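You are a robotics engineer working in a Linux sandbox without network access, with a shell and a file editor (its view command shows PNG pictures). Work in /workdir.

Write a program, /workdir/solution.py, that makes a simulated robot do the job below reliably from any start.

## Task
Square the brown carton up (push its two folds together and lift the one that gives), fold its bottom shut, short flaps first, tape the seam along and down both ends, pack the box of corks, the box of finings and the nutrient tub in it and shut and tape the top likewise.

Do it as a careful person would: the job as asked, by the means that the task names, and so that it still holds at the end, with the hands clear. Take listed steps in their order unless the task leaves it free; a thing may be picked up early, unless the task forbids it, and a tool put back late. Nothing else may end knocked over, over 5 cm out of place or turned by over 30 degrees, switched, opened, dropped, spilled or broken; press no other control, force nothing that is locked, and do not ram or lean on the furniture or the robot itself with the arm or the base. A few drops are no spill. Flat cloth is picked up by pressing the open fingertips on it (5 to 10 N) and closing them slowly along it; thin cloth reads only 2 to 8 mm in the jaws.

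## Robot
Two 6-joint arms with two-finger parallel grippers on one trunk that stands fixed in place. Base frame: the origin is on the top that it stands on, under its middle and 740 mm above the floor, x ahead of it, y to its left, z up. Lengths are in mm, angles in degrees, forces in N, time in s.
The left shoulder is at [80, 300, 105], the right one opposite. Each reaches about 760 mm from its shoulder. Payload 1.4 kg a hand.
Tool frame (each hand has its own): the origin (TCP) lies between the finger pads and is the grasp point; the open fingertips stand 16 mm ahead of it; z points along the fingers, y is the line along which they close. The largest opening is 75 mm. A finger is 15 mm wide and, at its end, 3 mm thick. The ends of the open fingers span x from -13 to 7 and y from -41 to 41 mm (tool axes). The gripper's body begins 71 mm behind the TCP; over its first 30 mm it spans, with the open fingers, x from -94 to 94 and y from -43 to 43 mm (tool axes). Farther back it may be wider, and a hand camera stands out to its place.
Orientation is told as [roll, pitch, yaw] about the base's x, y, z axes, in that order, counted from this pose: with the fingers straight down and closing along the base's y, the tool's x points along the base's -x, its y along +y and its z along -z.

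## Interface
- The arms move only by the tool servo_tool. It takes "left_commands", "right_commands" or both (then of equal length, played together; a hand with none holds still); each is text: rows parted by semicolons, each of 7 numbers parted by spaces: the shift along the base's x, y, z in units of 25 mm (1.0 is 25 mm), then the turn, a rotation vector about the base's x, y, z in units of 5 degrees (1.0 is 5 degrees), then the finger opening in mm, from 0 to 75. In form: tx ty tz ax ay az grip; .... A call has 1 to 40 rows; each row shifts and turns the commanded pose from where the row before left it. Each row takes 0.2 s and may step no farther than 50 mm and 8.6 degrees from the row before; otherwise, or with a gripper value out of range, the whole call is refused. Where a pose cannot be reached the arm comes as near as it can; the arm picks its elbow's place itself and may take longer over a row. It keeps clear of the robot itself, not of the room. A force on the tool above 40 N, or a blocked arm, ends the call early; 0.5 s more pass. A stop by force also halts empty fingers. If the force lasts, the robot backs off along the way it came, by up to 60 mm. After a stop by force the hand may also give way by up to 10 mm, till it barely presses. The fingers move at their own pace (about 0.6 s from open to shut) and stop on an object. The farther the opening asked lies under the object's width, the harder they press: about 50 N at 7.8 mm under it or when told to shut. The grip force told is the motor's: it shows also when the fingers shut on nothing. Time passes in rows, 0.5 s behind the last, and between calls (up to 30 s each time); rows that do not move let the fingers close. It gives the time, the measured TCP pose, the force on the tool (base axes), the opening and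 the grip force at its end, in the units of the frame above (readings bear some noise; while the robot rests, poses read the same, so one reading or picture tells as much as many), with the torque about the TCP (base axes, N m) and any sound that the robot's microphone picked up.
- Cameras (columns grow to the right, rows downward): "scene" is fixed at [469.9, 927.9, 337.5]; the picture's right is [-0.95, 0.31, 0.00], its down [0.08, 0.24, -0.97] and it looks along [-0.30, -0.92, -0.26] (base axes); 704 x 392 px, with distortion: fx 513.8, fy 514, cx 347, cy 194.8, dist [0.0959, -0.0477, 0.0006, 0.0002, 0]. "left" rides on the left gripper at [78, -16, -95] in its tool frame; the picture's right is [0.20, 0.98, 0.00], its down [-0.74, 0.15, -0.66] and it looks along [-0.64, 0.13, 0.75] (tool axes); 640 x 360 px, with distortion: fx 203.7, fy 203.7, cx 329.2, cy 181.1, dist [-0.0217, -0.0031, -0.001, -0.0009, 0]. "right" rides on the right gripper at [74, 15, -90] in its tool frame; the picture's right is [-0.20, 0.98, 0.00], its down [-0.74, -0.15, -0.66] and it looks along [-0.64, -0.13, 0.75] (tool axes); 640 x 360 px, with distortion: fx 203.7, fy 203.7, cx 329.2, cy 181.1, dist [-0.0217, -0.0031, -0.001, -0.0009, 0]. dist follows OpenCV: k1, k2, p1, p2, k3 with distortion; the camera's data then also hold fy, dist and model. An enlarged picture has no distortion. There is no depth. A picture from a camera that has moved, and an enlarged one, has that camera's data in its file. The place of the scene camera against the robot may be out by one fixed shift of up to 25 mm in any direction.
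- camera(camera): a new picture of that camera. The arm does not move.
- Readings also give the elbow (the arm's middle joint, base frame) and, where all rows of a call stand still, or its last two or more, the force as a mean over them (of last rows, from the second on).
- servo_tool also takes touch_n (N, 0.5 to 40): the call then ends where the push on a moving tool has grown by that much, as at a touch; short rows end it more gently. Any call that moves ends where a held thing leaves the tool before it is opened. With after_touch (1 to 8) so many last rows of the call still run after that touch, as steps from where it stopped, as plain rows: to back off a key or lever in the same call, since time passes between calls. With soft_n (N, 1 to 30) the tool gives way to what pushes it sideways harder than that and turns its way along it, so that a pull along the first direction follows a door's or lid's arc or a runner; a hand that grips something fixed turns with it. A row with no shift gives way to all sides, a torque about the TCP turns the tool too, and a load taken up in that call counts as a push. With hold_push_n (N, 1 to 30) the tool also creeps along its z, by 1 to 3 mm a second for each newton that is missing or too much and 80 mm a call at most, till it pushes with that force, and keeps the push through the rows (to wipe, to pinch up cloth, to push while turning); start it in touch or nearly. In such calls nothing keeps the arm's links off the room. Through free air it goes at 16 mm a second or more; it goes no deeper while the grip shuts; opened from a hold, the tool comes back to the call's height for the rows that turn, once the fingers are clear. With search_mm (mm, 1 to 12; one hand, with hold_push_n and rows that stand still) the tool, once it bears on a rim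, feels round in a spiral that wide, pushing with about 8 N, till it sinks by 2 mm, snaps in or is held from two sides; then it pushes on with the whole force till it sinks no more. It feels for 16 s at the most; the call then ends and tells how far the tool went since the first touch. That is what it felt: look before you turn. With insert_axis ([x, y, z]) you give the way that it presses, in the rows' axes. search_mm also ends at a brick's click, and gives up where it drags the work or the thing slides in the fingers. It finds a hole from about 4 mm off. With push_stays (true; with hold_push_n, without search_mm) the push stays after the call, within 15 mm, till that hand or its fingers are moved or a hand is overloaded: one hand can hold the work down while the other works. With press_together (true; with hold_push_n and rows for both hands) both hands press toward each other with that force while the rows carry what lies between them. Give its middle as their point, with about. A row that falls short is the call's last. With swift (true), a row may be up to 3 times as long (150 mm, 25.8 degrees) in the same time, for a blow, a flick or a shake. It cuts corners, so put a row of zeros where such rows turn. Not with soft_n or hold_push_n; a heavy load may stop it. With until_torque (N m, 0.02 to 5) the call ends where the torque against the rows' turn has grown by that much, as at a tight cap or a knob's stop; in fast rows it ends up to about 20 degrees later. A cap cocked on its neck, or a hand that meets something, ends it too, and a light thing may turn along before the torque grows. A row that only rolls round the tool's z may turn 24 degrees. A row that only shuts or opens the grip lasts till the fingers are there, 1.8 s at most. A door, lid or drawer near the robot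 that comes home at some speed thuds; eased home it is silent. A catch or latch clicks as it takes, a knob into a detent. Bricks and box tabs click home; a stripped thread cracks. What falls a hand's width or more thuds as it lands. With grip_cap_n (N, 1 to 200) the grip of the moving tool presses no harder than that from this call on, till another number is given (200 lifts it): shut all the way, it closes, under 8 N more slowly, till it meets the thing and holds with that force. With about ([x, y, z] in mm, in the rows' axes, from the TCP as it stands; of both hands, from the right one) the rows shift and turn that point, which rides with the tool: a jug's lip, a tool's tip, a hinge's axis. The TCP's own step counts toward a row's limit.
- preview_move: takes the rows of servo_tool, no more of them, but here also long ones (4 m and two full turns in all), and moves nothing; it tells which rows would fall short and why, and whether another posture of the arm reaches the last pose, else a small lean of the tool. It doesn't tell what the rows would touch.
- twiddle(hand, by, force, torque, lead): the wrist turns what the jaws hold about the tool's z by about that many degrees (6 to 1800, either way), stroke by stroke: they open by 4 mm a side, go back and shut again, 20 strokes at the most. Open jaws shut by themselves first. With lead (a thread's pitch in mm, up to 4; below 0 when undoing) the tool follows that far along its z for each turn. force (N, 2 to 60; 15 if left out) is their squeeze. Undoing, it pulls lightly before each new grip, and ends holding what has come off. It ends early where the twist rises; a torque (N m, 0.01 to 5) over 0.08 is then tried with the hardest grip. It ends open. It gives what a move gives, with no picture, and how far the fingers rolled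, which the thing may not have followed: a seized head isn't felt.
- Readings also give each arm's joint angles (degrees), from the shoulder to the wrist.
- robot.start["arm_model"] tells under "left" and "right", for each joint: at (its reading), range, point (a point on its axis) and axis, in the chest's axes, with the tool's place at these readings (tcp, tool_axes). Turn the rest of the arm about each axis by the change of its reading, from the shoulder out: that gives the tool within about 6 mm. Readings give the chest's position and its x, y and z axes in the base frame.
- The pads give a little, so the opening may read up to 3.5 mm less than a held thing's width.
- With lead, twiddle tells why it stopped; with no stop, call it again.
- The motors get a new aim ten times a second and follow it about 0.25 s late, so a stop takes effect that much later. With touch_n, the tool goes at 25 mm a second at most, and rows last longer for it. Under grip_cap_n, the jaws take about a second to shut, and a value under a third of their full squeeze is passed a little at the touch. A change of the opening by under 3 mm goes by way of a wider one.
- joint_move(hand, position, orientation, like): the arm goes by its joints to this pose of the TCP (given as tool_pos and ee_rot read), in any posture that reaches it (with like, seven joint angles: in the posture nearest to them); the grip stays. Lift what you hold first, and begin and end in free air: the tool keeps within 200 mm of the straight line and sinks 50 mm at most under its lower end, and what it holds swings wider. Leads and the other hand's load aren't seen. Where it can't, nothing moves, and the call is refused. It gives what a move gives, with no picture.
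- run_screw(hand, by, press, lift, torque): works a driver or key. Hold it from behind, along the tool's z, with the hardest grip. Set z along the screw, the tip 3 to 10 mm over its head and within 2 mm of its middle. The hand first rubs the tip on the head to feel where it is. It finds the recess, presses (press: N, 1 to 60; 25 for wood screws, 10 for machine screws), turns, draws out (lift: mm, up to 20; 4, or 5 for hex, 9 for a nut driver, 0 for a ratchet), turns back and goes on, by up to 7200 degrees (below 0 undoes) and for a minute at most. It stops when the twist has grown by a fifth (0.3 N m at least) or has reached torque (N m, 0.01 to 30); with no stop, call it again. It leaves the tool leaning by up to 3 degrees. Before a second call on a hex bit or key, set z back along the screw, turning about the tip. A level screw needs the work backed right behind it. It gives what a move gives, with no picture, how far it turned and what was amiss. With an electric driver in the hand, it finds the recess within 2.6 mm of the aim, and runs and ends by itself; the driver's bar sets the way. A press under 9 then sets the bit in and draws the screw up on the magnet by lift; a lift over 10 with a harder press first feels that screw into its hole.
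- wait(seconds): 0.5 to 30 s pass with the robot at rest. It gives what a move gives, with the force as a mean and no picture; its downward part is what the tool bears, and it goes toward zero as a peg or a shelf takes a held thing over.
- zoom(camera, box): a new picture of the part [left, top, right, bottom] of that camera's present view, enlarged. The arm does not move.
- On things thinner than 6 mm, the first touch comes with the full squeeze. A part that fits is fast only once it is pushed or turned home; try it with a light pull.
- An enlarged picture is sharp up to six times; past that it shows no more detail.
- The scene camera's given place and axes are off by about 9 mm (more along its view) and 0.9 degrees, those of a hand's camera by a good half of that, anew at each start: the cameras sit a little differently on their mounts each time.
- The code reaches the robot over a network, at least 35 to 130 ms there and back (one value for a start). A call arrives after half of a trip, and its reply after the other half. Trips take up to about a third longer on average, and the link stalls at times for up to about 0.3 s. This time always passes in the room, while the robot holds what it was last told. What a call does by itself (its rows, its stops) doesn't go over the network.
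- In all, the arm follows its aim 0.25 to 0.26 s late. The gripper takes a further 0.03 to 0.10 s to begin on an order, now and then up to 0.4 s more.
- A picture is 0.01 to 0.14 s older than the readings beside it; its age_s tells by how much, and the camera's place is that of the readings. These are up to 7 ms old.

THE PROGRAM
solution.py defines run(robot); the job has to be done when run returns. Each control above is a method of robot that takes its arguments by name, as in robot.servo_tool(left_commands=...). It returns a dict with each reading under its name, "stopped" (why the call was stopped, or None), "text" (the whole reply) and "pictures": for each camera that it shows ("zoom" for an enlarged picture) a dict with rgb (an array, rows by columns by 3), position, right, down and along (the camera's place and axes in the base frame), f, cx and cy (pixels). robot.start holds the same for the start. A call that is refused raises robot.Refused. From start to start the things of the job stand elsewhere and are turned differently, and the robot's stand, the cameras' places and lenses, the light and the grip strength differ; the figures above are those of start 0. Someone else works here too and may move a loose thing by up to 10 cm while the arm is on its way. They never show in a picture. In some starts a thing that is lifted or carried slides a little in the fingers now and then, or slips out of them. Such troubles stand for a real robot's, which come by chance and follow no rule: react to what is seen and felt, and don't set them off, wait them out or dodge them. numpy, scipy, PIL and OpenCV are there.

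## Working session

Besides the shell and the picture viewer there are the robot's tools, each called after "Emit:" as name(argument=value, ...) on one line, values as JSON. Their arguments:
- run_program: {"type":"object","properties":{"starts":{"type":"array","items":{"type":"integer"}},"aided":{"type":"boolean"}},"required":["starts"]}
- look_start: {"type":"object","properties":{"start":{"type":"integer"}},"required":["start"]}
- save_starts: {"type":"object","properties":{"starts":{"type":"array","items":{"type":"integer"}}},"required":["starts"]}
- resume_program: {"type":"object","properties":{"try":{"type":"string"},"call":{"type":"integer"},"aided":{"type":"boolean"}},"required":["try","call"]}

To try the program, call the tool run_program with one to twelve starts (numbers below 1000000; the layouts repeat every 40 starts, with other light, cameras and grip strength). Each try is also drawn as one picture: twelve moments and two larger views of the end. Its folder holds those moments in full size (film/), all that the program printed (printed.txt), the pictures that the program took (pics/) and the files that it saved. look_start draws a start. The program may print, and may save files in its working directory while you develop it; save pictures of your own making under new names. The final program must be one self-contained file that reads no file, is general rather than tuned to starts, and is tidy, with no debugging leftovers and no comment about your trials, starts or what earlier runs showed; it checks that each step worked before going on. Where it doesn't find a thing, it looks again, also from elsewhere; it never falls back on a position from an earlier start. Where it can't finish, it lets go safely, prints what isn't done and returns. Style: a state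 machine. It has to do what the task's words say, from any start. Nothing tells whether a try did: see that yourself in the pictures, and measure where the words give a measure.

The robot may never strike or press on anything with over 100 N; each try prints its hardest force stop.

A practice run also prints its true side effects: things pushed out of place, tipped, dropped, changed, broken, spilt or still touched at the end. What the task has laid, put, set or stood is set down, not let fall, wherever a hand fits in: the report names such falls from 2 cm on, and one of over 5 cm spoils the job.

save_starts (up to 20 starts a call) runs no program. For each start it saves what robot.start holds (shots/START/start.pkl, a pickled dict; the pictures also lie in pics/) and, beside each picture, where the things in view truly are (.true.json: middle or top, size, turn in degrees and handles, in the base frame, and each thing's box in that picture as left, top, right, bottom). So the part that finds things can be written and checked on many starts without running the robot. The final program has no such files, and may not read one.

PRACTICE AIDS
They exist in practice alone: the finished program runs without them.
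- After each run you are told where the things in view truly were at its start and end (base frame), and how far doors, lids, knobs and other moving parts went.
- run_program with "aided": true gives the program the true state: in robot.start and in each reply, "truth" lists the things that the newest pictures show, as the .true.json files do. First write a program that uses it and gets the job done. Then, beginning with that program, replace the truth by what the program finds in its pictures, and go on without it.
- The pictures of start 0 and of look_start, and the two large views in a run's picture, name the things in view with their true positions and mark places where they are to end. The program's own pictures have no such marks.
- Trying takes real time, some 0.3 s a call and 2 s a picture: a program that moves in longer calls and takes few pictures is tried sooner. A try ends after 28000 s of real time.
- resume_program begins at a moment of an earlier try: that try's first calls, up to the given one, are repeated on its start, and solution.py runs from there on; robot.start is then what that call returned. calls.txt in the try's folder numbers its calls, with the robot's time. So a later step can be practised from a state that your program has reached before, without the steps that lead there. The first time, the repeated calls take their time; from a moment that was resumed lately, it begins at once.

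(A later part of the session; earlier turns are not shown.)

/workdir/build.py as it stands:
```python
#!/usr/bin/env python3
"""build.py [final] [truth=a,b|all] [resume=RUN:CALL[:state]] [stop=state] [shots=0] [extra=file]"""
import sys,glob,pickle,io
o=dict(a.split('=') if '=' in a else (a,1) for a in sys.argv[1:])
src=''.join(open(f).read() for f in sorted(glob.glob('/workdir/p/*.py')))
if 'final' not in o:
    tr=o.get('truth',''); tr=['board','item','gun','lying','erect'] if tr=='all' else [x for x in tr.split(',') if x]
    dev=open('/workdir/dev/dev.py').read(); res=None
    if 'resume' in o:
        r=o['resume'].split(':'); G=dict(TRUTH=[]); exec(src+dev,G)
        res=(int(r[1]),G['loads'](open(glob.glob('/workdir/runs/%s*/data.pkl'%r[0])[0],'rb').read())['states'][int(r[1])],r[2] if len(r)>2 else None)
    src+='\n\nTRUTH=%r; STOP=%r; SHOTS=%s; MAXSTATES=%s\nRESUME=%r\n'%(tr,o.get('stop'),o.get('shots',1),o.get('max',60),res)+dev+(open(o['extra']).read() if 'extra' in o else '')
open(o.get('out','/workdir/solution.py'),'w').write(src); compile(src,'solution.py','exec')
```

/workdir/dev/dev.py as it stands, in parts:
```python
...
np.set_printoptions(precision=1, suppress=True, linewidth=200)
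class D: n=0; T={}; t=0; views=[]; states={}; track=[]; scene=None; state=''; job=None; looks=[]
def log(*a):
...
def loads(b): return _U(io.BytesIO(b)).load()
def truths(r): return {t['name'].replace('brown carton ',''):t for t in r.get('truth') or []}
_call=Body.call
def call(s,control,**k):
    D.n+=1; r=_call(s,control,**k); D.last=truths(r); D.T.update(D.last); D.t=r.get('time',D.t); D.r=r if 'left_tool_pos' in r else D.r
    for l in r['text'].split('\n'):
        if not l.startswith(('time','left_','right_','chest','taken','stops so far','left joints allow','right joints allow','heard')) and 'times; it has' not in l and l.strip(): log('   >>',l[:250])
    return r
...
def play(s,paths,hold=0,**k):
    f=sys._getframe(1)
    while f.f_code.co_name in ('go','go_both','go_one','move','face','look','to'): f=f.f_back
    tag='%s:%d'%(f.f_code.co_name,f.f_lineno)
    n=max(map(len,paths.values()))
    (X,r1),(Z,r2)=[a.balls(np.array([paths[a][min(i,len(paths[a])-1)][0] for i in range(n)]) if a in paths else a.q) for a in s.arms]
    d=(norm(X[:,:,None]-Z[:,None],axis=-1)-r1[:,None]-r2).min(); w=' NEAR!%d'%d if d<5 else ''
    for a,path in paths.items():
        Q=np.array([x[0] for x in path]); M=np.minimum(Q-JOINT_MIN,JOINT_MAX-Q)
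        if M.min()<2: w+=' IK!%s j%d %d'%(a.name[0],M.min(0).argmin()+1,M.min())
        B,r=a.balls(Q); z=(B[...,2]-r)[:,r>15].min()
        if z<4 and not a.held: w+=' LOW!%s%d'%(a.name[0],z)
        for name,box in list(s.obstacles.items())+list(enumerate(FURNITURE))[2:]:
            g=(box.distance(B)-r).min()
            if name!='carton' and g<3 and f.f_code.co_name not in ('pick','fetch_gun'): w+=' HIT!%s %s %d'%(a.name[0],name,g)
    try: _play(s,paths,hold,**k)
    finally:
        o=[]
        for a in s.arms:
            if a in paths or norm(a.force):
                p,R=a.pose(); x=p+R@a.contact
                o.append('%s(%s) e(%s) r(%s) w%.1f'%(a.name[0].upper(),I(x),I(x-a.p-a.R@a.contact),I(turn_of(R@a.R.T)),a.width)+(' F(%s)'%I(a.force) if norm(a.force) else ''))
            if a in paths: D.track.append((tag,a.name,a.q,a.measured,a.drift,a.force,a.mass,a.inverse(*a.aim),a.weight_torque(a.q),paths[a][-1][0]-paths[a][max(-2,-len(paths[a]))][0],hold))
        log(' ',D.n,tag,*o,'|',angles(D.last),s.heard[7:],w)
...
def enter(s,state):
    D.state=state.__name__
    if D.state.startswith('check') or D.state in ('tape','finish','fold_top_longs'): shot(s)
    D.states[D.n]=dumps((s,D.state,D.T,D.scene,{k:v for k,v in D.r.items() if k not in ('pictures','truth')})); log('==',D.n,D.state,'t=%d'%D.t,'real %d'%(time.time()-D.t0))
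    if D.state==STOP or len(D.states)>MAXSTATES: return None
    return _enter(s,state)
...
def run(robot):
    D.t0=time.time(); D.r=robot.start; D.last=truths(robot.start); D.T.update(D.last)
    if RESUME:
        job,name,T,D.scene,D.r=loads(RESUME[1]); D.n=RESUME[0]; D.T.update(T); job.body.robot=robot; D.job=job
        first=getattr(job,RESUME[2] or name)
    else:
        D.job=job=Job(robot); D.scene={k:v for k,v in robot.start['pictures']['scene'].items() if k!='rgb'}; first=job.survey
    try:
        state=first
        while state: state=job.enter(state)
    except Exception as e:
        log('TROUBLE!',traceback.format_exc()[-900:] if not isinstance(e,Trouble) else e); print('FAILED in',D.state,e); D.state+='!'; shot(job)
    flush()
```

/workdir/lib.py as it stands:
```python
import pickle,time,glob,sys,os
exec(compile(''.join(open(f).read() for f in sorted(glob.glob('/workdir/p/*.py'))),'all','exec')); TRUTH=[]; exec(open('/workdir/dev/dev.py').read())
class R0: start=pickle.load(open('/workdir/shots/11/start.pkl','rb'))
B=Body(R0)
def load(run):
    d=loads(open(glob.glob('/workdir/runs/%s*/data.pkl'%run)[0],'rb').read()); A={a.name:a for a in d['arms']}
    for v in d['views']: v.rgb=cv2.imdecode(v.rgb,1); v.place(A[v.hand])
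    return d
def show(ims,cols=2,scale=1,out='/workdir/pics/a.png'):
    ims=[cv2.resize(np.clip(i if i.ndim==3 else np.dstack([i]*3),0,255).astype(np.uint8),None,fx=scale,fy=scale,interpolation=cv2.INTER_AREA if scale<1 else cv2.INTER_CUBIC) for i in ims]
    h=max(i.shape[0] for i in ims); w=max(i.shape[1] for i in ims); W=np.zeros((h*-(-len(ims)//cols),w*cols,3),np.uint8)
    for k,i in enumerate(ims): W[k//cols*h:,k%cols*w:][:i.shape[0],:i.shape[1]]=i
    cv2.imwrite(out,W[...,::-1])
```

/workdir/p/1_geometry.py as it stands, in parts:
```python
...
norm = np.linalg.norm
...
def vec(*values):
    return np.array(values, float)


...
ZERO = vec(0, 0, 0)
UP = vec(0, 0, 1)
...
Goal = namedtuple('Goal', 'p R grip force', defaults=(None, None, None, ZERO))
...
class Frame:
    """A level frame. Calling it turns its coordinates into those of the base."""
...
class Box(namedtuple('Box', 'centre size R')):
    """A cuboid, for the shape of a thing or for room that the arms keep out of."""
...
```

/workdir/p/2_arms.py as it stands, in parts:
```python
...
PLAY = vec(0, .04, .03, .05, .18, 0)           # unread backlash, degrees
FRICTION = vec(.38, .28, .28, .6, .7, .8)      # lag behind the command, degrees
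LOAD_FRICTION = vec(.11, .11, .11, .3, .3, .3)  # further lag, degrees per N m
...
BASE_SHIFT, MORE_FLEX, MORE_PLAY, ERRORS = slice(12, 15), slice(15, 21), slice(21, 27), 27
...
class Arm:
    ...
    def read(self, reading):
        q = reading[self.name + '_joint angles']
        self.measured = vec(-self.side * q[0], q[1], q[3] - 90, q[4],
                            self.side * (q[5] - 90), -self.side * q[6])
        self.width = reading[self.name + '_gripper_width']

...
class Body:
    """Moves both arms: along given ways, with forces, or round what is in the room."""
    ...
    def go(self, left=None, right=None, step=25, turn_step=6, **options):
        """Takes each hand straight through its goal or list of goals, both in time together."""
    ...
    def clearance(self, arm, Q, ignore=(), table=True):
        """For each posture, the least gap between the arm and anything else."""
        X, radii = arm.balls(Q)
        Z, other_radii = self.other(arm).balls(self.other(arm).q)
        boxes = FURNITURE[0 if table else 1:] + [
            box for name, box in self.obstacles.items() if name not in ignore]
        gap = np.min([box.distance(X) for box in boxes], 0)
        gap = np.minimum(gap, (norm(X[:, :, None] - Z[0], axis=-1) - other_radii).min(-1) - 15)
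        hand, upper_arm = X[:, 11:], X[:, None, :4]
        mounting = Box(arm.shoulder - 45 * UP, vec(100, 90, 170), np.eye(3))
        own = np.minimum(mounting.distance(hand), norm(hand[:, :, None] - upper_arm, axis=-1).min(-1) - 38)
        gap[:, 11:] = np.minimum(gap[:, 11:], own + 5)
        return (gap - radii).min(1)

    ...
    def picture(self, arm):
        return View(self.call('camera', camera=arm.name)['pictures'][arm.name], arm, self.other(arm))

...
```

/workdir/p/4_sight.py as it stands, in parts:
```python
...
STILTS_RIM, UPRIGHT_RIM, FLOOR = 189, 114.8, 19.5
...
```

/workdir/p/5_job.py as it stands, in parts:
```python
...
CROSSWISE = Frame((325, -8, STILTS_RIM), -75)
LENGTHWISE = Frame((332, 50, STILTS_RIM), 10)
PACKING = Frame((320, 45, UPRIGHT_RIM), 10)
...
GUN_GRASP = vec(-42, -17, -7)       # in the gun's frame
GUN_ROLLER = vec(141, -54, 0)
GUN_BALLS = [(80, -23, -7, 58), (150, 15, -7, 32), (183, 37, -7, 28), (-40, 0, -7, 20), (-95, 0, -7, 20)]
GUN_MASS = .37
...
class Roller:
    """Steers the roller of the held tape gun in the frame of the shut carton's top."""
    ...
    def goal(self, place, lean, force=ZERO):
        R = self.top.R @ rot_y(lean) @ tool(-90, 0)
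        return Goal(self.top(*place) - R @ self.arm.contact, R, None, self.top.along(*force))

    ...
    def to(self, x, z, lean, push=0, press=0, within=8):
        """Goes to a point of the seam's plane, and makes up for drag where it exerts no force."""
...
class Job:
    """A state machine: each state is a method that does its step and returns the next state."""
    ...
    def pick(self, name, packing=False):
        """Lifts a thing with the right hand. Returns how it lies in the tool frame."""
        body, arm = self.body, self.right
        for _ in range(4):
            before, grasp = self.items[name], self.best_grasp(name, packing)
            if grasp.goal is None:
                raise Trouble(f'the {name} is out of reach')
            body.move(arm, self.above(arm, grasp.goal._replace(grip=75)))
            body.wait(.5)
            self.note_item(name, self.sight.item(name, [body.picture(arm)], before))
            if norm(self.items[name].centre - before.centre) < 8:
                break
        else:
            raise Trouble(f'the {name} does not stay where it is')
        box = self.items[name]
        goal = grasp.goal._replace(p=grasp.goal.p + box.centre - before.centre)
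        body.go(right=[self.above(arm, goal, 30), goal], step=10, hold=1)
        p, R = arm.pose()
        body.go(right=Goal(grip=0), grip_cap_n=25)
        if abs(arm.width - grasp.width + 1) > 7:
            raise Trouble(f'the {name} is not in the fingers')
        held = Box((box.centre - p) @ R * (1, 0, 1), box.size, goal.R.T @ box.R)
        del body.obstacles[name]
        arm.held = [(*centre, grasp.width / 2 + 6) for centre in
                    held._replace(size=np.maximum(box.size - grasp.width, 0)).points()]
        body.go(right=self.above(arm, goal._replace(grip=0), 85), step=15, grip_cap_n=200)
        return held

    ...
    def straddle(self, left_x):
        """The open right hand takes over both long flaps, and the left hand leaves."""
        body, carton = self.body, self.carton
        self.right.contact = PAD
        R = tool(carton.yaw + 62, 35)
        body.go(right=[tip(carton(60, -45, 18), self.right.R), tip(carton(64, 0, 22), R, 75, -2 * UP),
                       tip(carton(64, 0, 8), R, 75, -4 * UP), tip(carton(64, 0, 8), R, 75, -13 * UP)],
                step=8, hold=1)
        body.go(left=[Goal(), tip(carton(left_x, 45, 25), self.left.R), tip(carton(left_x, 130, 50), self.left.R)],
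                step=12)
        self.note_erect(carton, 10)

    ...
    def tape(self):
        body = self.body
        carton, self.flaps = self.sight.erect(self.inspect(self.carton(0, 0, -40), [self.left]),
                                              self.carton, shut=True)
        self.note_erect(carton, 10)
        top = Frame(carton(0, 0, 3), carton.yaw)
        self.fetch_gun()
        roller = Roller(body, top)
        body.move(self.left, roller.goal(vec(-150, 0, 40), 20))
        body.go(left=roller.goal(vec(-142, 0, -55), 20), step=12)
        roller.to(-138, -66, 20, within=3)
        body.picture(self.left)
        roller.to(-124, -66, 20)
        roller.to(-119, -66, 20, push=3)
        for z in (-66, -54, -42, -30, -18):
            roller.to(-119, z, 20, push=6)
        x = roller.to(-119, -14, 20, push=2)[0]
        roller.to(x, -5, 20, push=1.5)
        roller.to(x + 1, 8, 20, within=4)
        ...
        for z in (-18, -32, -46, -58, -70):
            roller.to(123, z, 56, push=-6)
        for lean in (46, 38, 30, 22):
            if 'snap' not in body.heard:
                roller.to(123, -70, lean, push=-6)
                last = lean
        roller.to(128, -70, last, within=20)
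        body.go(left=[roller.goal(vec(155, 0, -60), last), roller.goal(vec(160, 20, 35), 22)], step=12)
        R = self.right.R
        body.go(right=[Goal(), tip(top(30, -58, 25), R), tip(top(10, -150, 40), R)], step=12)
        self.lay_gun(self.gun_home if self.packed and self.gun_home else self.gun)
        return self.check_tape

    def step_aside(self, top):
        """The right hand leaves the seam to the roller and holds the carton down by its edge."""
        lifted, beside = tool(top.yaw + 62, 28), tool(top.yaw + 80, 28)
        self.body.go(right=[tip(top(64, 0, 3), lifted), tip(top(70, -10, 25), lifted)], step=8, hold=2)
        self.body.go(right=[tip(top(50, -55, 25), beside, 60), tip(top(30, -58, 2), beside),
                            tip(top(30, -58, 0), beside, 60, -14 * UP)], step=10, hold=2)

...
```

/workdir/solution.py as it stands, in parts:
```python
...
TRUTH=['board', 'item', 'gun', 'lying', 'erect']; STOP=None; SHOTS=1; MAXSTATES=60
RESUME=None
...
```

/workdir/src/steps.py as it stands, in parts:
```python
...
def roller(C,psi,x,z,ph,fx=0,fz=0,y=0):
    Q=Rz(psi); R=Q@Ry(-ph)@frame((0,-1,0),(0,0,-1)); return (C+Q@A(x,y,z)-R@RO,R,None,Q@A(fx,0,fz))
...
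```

```bash
cd /workdir && cat > ed.py <<'E'
def sub(f,*pairs):
    f='/workdir/'+f; s=open(f).read()
    for p in pairs:
        if len(p)==2: assert s.count(p[0])==1,(s.count(p[0]),p[0]); s=s.replace(*p)
        else: a=s.index(p[0]); b=s.index(p[1],a); s=s[:a]+p[2]+s[b:]
    open(f,'w').write(s)
E
python3 - <<'E'
from ed import sub
sub('p/2_arms.py',("vec(.38, .28, .28, .6, .7, .8)      #","vec(.4, .22, .28, .65, 1.1, 1.1)    #"),("Box(arm.shoulder - 45 * UP, vec(100, 90, 170)","Box(arm.shoulder + arm.errors[BASE_SHIFT] + (5, 0, -45), vec(110, 90, 170)"))
sub('p/5_job.py',("GUN_ROLLER = vec(141, -54, 0)","GUN_ROLLER = vec(140, -48.5, 0)"),("(183, 37, -7, 28)","(182, 32, -7, 28)"),
("Frame((332, 50, STILTS_RIM), 10)","Frame((326, 52, STILTS_RIM), 10)"),
("body.go(right=Goal(grip=0), grip_cap_n=25)","body.go(right=Goal(grip=0), grip_cap_n=20)"),
("85), step=15, grip_cap_n=200)","85), step=15)"),
("R, 75, -13 * UP)]","R, 75, -17 * UP)]"),
("        roller.to(-138, -66, 20, within=3)","        R = self.right.R",'''        roller.to(-140, -64, 20, within=4)
        body.picture(self.left)
        roller.to(-128, -64, 20)
        roller.to(-123, -64, 20, push=3)
        for z in (-64, -52, -40, -28, -16):
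            roller.to(-122, z, 20, push=5.5)
        top = roller.top = Frame(top(roller.to(-122, -12, 20, push=2)[0] + 123, 0, 0), top.yaw)
        roller.to(-123, -2, 20, push=1.5)
        roller.to(-122, 11, 20, within=4)
        roller.to(-113, 15, 20, within=5)
        roller.to(-104, 15, 20, within=4)
        roller.to(-103, 9, 20, press=3)
        roller.to(-100, 9, 20, press=7)
        roller.to(-88, 9, 20, press=8)
        roller.to(-76, 9, 20, press=8)
        roller.trim = roller.trim * (0, 1, 1)
        roller.to(-72, 9, 16, press=4, within=14)
        self.step_aside(top)
        for x in range(-58, 100, 25):
            roller.to(x, 9, 20 + .2 * max(x, 0), press=8, within=12)
        roller.to(103, 9, 46, press=7, within=4)
        roller.to(108, 10, 50, press=2)
        roller.to(122, 11, 56, within=5)
        roller.to(131, 1, 56, within=5)
        roller.to(129, -12, 56, within=4)
        roller.to(123, -12, 56, push=-3)
        for z in (-13, -27, -41, -54, -66):
            roller.to(122, z, 56, push=-5.5)
        last = 56
        for lean in (46, 38, 30, 22):
            if 'snap' not in body.heard:
                roller.to(122, -66, lean, push=-5.5)
                last = lean
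        roller.to(126, -66, last, within=20)
        body.go(left=[roller.goal(vec(153, 0, -55), last), roller.goal(vec(156, 20, 38), 22)], step=12)
'''))
sub('dev/dev.py',("if a in paths or norm(a.force):","if a in paths:"))
E
grep "== .* tape" runs/052_start{1,3,34}/log.txt; ./build.py truth=all resume=052_start3:$(grep "== .* fold_bottom_longs" runs/052_start3/log.txt | cut -d' ' -f2); grep "== .* fold_bottom_longs" runs/052_start3/log.txt; sed -n '225,232p' runs/052_start3/calls.txt | cut -c1-100
```

```text
runs/052_start1/log.txt:== 244 tape t=444 real 642
runs/052_start3/log.txt:== 236 tape t=443 real 615
runs/052_start34/log.txt:== 264 tape t=510 real 697
== 228 fold_bottom_longs t=411 real 573
225 410.9 s servo_tool
226 411.9 s wait
227 411.9 s camera
228 412.0 s camera
229 420.4 s servo_tool
230 423.6 s servo_tool
231 431.5 s servo_tool
232 435.0 s waitTraceback (most recent call last):
  File "/workdir/./build.py", line 11, in <module>
    res=(int(r[1]),G['loads'](open(glob.glob('/workdir/runs/%s*/data.pkl'%r[0])[0],'rb').read())['states'][int(r[1])],r[2] if len(r)>2 else None)
                   ~~~~~~~~~~~~~~~~~~~~~~~~~~~~~~~~~~~~~~~~~~~~~~~~~~~~~~~~~~~~~~~~~~~~~~~~~~~~~~~~~~~~~~~^^^^^^^^^^^
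KeyError: 228
```

```bash
cd /workdir && python3 - <<'E'
from ed import sub
sub('build.py',("        r=o['resume']","    src+=",'''        G=dict(TRUTH=[]); exec(src+dev,G); res=[]
        for r in o['resume'].split(','):
            r=r.split(':'); res.append((int(r[1]),G['loads'](open('/workdir/runs/%s/data.pkl'%r[0],'rb').read())['states'][int(r[1])],r[2] if len(r)>2 else None))
'''))
sub('lib.py',("glob.glob('/workdir/runs/%s*/data.pkl'%run)[0]","'/workdir/runs/%s/data.pkl'%run"))
sub('dev/dev.py',("        job,name,T,D.scene,D.r=loads","    else:",'''        def gap(r):
            x=loads(r[1]); k=x[4].get('key',x[3]['position']); return norm(vec(*k)-key(robot.start))
        n,blob,other=min(RESUME,key=gap)
        job,name,T,D.scene,D.r=loads(blob); D.n=n; D.T.update(T); job.body.robot=robot; D.job=job; D.key=key(robot.start)
        for k,v in Job(type('R',(),{'start':D.r})).__dict__.items(): job.__dict__.setdefault(k,v)
        first=getattr(job,other or name)
'''),("_call=Body.call","def key(r): return vec(*(r['left_tool_pos'] if 'left_tool_pos' in r else list(r['pictures'].values())[0]['position']))\n_call=Body.call"),
("D.n+=1; r=_call(s,control,**k);","D.n+=1; r=_call(s,control,**k); D.key=key(r);"),
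("{k:v for k,v in D.r.items() if k not in ('pictures','truth')}","{'key':D.key,**{k:v for k,v in D.r.items() if k not in ('pictures','truth','key')}}"),("class D: n=0;","class D: key=ZERO; n=0;"))
sub('p/5_job.py',("R, 75, -17 * UP)]","R, 75, -13 * UP)]"),("        roller = Roller(body, top)\n","        body.go(right=Goal(force=-17 * UP))\n        roller = Roller(body, top)\n"))
E
./build.py truth=all resume=052_start1:244,052_start3:236,052_start34:264
```

```text
(no output)
```

Emit:
resume_program(try="052_start1", call=244, aided=true)

```text
start 1: the program ran to its end; ended at 530 s after 56 calls; force stops 0; side effects: parcel corks broken; parcel back bottom is still touched; parcel gun is still touched; picture: runs/053_start1/film.png
truly, at the start (base frame, mm): brown carton middle [297.0, 96.0, 14.0], turned 96.0 degrees; box of corks middle [273.0, -126.0, 37.0], turned 155.0 degrees; brown carton inside top [341.0, 101.0, 91.0], turned 96.0 degrees; box of finings middle [447.0, -68.0, 40.0], turned 170.0 degrees; nutrient tub middle [385.0, -186.0, 44.0], turned -158.0 degrees; brown carton back bottom flap middle [370.0, 254.0, 23.0], turned to 0.0 degrees (shut 90.0, open 0.0); brown carton right bottom flap middle [362.0, 289.0, 16.0], turned to -0.0 degrees (shut 90.0, open 0.0); brown carton right wall middle [278.0, 280.0, 16.0], turned to 2.0 degrees (shut 90.0, open 0.0); brown carton back wall middle [281.0, 245.0, 23.0], turned to 178.0 degrees (shut 90.0, open 0.0); packing board middle [303.0, 201.0, 6.0], turned 90.0 degrees; brown carton front bottom flap middle [385.0, 105.0, 14.0], turned to 0.0 degrees (shut 90.0, open 0.0); brown carton right top flap middle [193.0, 271.0, 16.0], turned to -0.0 degrees (shut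 90.0, open 0.0); brown carton back top flap middle [193.0, 236.0, 23.0], turned to 0.0 degrees (shut 90.0, open 0.0); brown carton left bottom flap middle [385.0, 70.0, 20.0], turned to 0.0 degrees (shut 90.0, open 0.0); red tape gun middle [300.0, 514.0, 41.0], turned -175.0 degrees; brown carton left wall middle [301.0, 61.0, 20.0], turned to 2.0 degrees (shut 90.0, open 0.0)
truly, at the end (base frame, mm): brown carton middle [323.0, 122.0, 138.0], turned -166.0 degrees; box of corks middle [222.0, -322.0, 25.0], turned -180.0 degrees; brown carton inside top [341.0, 47.0, 183.0], turned -166.0 degrees; brown carton back bottom flap middle [346.0, 9.0, 189.0], turned to 90.3 degrees (shut 90.0, open 0.0); red tape gun middle [515.0, 91.0, 318.0], turned -164.0 degrees; brown carton back wall middle [355.0, -28.0, 138.0], turned to 91.9 degrees (shut 90.0, open 0.0); brown carton left bottom flap middle [410.0, 65.0, 185.0], turned to 90.0 degrees (shut 90.0, open 0.0); brown carton front bottom flap middle [332.0, 85.0, 189.0], turned to 90.3 degrees (shut 90.0, open 0.0); brown carton right bottom flap middle [268.0, 28.0, 185.0], turned to 90.0 degrees (shut 90.0, open 0.0); brown carton left wall middle [448.0, 73.0, 138.0], turned to 88.1 degrees (shut 90.0, open 0.0); brown carton back top flap middle [355.0, -29.0, 50.0], turned to -0.3 degrees (shut 90.0, open 0.0); brown carton right wall middle [230.0, 21.0, 138.0], turned to 88.1 degrees (shut 90.0, open 0.0); brown carton left top flap middle [448.0, 73.0, 54.0], turned to 0.0 degrees (shut 90.0, open 0.0); brown carton front top flap middle [323.0, 121.0, 50.0], turned to 1.3 degrees (shut 90.0, open 0.0); brown carton right top flap middle [230.0, 21.0, 54.0], turned to 0.0 degrees (shut 90.0, open 0.0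); packing board middle [303.0, 201.0, 6.0], turned 90.0 degrees
truly, parts that move: brown carton back bottom flap turns from 90 (shut) to 0 (open) degrees: 0 at the start, -1.7 to 90.3 on the way, 90.3 at the end; brown carton right bottom flap turns from 90 (shut) to 0 (open) degrees: -0 at the start, -0 to 147.2 on the way, 90 at the end; brown carton right wall turns from 90 (shut) to 0 (open) degrees: 2 at the start, 2 to 135 on the way, 88.1 at the end; brown carton back wall turns from 90 (shut) to 0 (open) degrees: 178 at the start, 45 to 178 on the way, 91.9 at the end; brown carton front bottom flap turns from 90 (shut) to 0 (open) degrees: 0 at the start, 0 to 90.3 on the way, 90.3 at the end; brown carton right top flap turns from 90 (shut) to 0 (open) degrees: -0 at the start, -0 to -0 on the way, 0 at the end; brown carton back top flap turns from 90 (shut) to 0 (open) degrees: 0 at the start, -0.5 to 1.1 on the way, -0.3 at the end; brown carton left bottom flap turns from 90 (shut) to 0 (open) degrees: 0 at the start, 0 to 148.4 on the way, 90 at the end
FAILED in tape the roller of the tape gun is stuck
```

Emit:
resume_program(try="052_start3", call=236, aided=true)

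```text
start 3: the program ran to its end; ended at 531 s after 60 calls; force stops 0; side effects: parcel back bottom is still touched; parcel gun is still touched; picture: runs/054_start3/film.png
truly, at the start (base frame, mm): brown carton middle [282.0, -45.0, 14.0], turned 93.0 degrees; box of corks middle [243.0, -228.0, 37.0], turned 163.0 degrees; brown carton inside top [327.0, -43.0, 91.0], turned 93.0 degrees; box of finings middle [372.0, -369.0, 40.0], turned 73.0 degrees; nutrient tub middle [288.0, -348.0, 44.0], turned 116.0 degrees; red tape gun middle [321.0, 313.0, 41.0], turned -174.0 degrees; brown carton right bottom flap middle [358.0, 144.0, 16.0], turned to -0.0 degrees (shut 90.0, open 0.0); brown carton back bottom flap middle [363.0, 109.0, 23.0], turned to 0.0 degrees (shut 90.0, open 0.0); brown carton right wall middle [273.0, 140.0, 16.0], turned to 2.0 degrees (shut 90.0, open 0.0); brown carton back wall middle [275.0, 105.0, 23.0], turned to 178.0 degrees (shut 90.0, open 0.0); brown carton left bottom flap middle [369.0, -76.0, 20.0], turned to 0.0 degrees (shut 90.0, open 0.0); brown carton left wall middle [284.0, -80.0, 20.0], turned to 2.0 degrees (shut 90.0, open 0.0); brown carton front bottom flap middle [371.0, -41.0, 14.0], turned to 0.0 degrees (shut 90.0, open 0.0); brown carton back top flap middle [186.0, 101.0, 23.0], turned to 0.0 degrees (shut 90.0, open 0.0); brown carton left top flap middle [199.0, -84.0, 20.0], turned to 0.0 degrees (shut 90.0, open 0.0); packing board middle [328.0, 0.0, 6.0], turned 91.0 degrees
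truly, at the end (base frame, mm): brown carton middle [320.0, 121.0, 138.0], turned -167.0 degrees; box of corks middle [377.0, -464.0, 25.0], turned -179.0 degrees; brown carton inside top [337.0, 47.0, 183.0], turned -167.0 degrees; box of finings middle [372.0, -369.0, 40.0], turned 73.0 degrees; nutrient tub middle [289.0, -348.0, 44.0], turned 116.0 degrees; brown carton back bottom flap middle [347.0, 9.0, 189.0], turned to 90.0 degrees (shut 90.0, open 0.0); brown carton back wall middle [355.0, -28.0, 138.0], turned to 89.7 degrees (shut 90.0, open 0.0); red tape gun middle [511.0, 91.0, 316.0], turned -159.0 degrees; brown carton left bottom flap middle [409.0, 63.0, 185.0], turned to 90.0 degrees (shut 90.0, open 0.0); brown carton front bottom flap middle [328.0, 84.0, 189.0], turned to 90.3 degrees (shut 90.0, open 0.0); brown carton right bottom flap middle [266.0, 30.0, 185.0], turned to 90.0 degrees (shut 90.0, open 0.0); brown carton left wall middle [446.0, 72.0, 138.0], turned to 90.3 degrees (shut 90.0, open 0.0); brown carton back top flap middle [355.0, -28.0, 50.0], turned to 0.8 degrees (shut 90.0, open 0.0); brown carton right wall middle [229.0, 21.0, 138.0], turned to 90.3 degrees (shut 90.0, open 0.0); packing board middle [329.0, 0.0, 6.0], turned 91.0 degrees; brown carton front top flap middle [320.0, 121.0, 50.0], turned to 0.3 degrees (shut 90.0, open 0.0)
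truly, parts that move: brown carton right bottom flap turns from 90 (shut) to 0 (open) degrees: -0 at the start, -0 to 144.6 on the way, 90 at the end; brown carton back bottom flap turns from 90 (shut) to 0 (open) degrees: 0 at the start, -1.3 to 90.3 on the way, 90 at the end; brown carton right wall turns from 90 (shut) to 0 (open) degrees: 2 at the start, 2 to 135 on the way, 90.3 at the end; brown carton back wall turns from 90 (shut) to 0 (open) degrees: 178 at the start, 45 to 178 on the way, 89.7 at the end; brown carton left bottom flap turns from 90 (shut) to 0 (open) degrees: 0 at the start, 0 to 148.6 on the way, 90 at the end; brown carton left wall turns from 90 (shut) to 0 (open) degrees: 2 at the start, 2 to 135 on the way, 90.3 at the end; brown carton front bottom flap turns from 90 (shut) to 0 (open) degrees: 0 at the start, 0 to 90.3 on the way, 90.3 at the end; brown carton back top flap turns from 90 (shut) to 0 (open) degrees: 0 at the start, -0.2 to 1.9 on the way, 0.8 at the end
FAILED in tape the roller of the tape gun is stuck
```

```bash
cd /workdir; ls -ld --time-style=full-iso runs/05[34]*; for d in runs/05[34]*; do grep "==\|TROUBLE\|erect\|>>" $d/log.txt | cut -c1-200; done
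```

```text
drwxr-xr-x 4 agent agent 4096 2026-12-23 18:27:47.836520646 +0000 runs/053_start1
drwxr-xr-x 4 agent agent 4096 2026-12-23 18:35:50.948541023 +0000 runs/054_start3
== 245 tape t=0 real 0
   erect 329 47 189 10.9 z138 a87 {'far': 90.0, 'right': 88.5, 'left': 90.3, 'near': 90.0}
TROUBLE! the roller of the tape gun is stuck
== 237 tape t=0 real 0
   erect 327 50 189 10.1 z138 a88 {'far': 90.0, 'right': 87.6, 'left': 90.3, 'near': 90.0}
TROUBLE! the roller of the tape gun is stuck
```

```bash
cd /workdir && ls && wc -l p/*.py dev/*.py && tail -n 40 runs/053*/log.txt
```

```text
__pycache__
build.py
cal.json
cal1.py
cal2.py
cal3.py
dev
dry.py
ed.py
info.pkl
kin.py
last.sh
lib.py
m11.pkl
m2.pkl
m3.pkl
mk.sh
mont.py
ortho.py
p
pics
runs
shots
solution.py
src
start0
t.py
tips.py
tr.py
x11.pkl
x2.pkl
x3.pkl
  124 p/1_geometry.py
  357 p/2_arms.py
  165 p/3_cameras.py
    6 p/4_sight.py
  639 p/5_job.py
  135 dev/dev.py
 1426 total
  260 tape:1129 L(189 22 133) e(0 2 -4) r(0 1 0) w21.8 | bb=89 fb=90 ft=1 lb=90 lw=87 rb=90 C(328 48 138) y11  
  261 tape:1130 L(192 20 128) e(1 0 0) r(0 0 0) w21.8 | bb=89 fb=90 ft=1 lb=90 lw=87 rb=90 C(328 48 138) y11  
  263 tape:1132 L(201 22 129) e(-1 -1 1) r(0 0 -1) w21.8 | bb=89 fb=90 ft=1 lb=90 lw=87 rb=90 C(328 48 138) y11  
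  264 tape:1133 L(205 23 131) e(-3 -2 4) r(0 0 -2) w21.8 F(3 1 0) | bb=89 fb=90 ft=1 lb=90 lw=87 rb=90 C(328 48 138) y10  
  265 tape:1135 L(220 21 134) e(11 -4 9) r(-1 -3 -1) w21.8 F(5 1 0) | bb=89 fb=90 ft=1 lb=90 lw=88 rb=90 C(337 46 138) y13  
  266 tape:1135 L(220 24 141) e(12 -3 7) r(-1 -3 -1) w21.8 F(5 1 0) | bb=89 fb=90 ft=1 lb=90 lw=88 rb=90 C(338 46 138) y13  
  267 tape:1135 L(220 28 149) e(12 -1 3) r(0 -2 0) w21.8 F(5 1 0) | bb=89 fb=90 ft=1 lb=90 lw=88 rb=90 C(338 46 138) y13 rip 
  268 tape:1135 L(221 28 161) e(12 0 2) r(0 -2 1) w21.8 F(5 1 0) | bb=89 fb=90 ft=1 lb=90 lw=88 rb=90 C(338 47 138) y13  
  269 tape:1135 L(221 26 175) e(13 0 2) r(0 -2 2) w21.8 F(5 1 0) | bb=89 fb=90 ft=1 lb=90 lw=88 rb=90 C(338 47 138) y13 rip 
  270 tape:1136 L(218 25 182) e(10 -2 5) r(0 -1 1) w21.8 F(2 0 0) | bb=89 fb=90 ft=1 lb=90 lw=88 rb=90 C(338 47 138) y13  
  271 tape:1137 L(219 30 187) e(1 1 1) r(0 0 0) w21.8 F(1 0 0) | bb=89 fb=90 ft=1 lb=90 lw=88 rb=90 C(338 47 138) y13  
  272 tape:1138 L(221 27 205) e(2 1 4) r(0 0 0) w21.8 | bb=89 fb=90 ft=1 lb=90 lw=88 rb=90 C(338 47 138) y13  
  273 tape:1139 L(226 29 204) e(-1 2 1) r(0 0 0) w21.8 | bb=89 fb=90 ft=1 lb=90 lw=88 rb=90 C(338 47 138) y13  
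  274 tape:1140 L(239 28 207) e(2 0 1) r(0 0 0) w21.8 | bb=89 fb=90 ft=1 lb=90 lw=88 rb=90 C(338 47 138) y13  
  275 tape:1141 L(236 29 203) e(0 0 3) r(0 0 -1) w21.8 F(0 0 -3) | bb=90 fb=90 ft=1 lb=90 lw=88 rb=90 C(338 47 138) y13 rip 
  276 tape:1142 L(237 29 202) e(-3 -1 2) r(0 0 -1) w21.8 F(0 0 -7) | bb=90 fb=90 ft=1 lb=90 lw=88 rb=90 C(338 47 138) y13  
  277 tape:1143 L(242 31 202) e(-12 -2 2) r(0 2 -2) w21.8 F(0 0 -8) | bb=90 fb=90 ft=1 lb=90 lw=88 rb=90 C(338 47 138) y13  
  278 tape:1143 L(246 33 201) e(-15 0 2) r(0 2 -2) w21.8 F(0 0 -8) | bb=90 fb=90 ft=1 lb=90 lw=88 rb=90 C(338 47 138) y13  
  279 tape:1144 L(257 38 201) e(-19 2 2) r(0 3 -2) w21.8 F(0 0 -8) | bb=90 fb=90 ft=1 lb=90 lw=88 rb=90 C(338 47 138) y13 rip  NEAR!-2
  280 tape:1146 L(268 32 202) e(-2 0 2) r(0 0 -1) w21.8 F(0 0 -4) | bb=90 fb=90 ft=1 lb=90 lw=88 rb=90 C(338 47 138) y13   NEAR!0
  281 step_aside:1173 R(408 49 220) e(-1 -1 2) r(0 -1 0) w74.8 | bb=90 fb=90 ft=1 lb=90 lw=88 rb=90 C(339 47 138) y13  
  282 step_aside:1174 R(376 -5 193) e(-4 0 0) r(0 1 -1) w59.8 F(0 0 -14) | bb=90 fb=90 lb=90 lw=88 rb=90 C(339 47 138) y13  
  283 tape:1149 L(274 34 201) e(-10 -2 1) r(0 1 -1) w21.8 F(0 0 -8) | bb=90 fb=90 lb=90 lw=88 rb=90 C(339 47 138) y13 rip 
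  284 tape:1149 L(294 42 200) e(-19 -1 1) r(0 3 -2) w21.8 F(0 0 -8) | bb=90 fb=90 lb=90 lw=88 rb=90 C(339 47 138) y13 rip 
  285 tape:1149 L(302 43 201) e(-19 0 1) r(0 3 -2) w21.8 F(0 0 -8) | bb=90 fb=90 lb=90 lw=88 rb=90 C(339 47 138) y13   NEAR!2
  286 tape:1149 L(328 49 200) e(-20 1 0) r(0 4 -2) w21.8 F(0 0 -8) | bb=90 fb=90 lb=90 lw=88 rb=90 C(339 47 138) y13 rip  NEAR!0
  287 tape:1149 L(354 53 200) e(-20 1 0) r(0 4 -2) w21.8 F(0 0 -8) | bb=90 fb=90 lb=90 lw=88 rb=90 C(339 47 138) y13 rip  NEAR!0
  288 tape:1149 L(389 56 199) e(-11 0 0) r(0 2 -2) w21.8 F(0 0 -8) | bb=90 fb=90 lb=90 lw=88 rb=90 C(339 47 138) y13 rip, rip 
  289 tape:1149 L(406 63 199) e(-13 2 -1) r(0 3 -2) w21.8 F(0 0 -8) | bb=90 fb=90 lb=90 lw=88 rb=90 C(339 47 138) y13 rip 
  290 tape:1149 L(426 66 199) e(-18 1 -1) r(0 4 -2) w21.8 F(0 0 -8) | bb=90 fb=90 lb=90 lw=88 rb=90 C(339 47 138) y13 rip 
  291 tape:1150 L(445 70 199) e(-11 3 0) r(0 3 -2) w21.8 F(0 0 -7) | bb=90 fb=90 lb=90 lw=88 rb=90 C(339 47 138) y13 rip 
  292 tape:1150 L(445 70 200) e(-8 3 1) r(0 2 -2) w21.8 F(0 0 -7) | bb=90 fb=90 lb=90 lw=88 rb=90 C(339 47 138) y13  
  293 tape:1150 L(444 68 200) e(-7 2 1) r(0 1 -1) w21.8 F(0 0 -7) | bb=90 fb=90 lb=90 lw=88 rb=90 C(339 47 138) y13  
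  294 tape:1151 L(462 72 192) e(8 5 -9) r(0 -2 0) w21.8 F(0 0 -2) | bb=90 fb=90 lb=90 lw=88 rb=90 C(339 47 138) y13  
  295 tape:1151 L(463 67 186) e(20 2 -15) r(0 -3 1) w21.8 F(0 0 -2) | bb=90 fb=90 lb=90 lw=88 rb=90 C(339 47 138) y13  
  296 tape:1151 L(462 67 182) e(30 0 -18) r(0 -6 2) w21.8 F(0 0 -2) | bb=90 fb=90 lb=90 lw=88 rb=90 C(339 47 138) y13  
  297 tape:1151 L(461 68 180) e(39 0 -20) r(1 -7 3) w21.8 F(0 0 -2) | bb=90 fb=90 lb=90 lw=88 rb=90 C(339 47 138) y13  
  298 tape:1151 L(460 73 179) e(40 2 -21) r(1 -7 3) w21.8 F(0 0 -2) | bb=90 fb=90 lb=90 lw=88 rb=90 C(339 47 138) y13  
  299 tape:1151 L(460 73 179) e(41 3 -22) r(1 -8 3) w21.8 F(0 0 -2) | bb=90 fb=90 lb=90 lw=88 rb=90 C(339 47 138) y13  
TROUBLE! the roller of the tape gun is stuck
```

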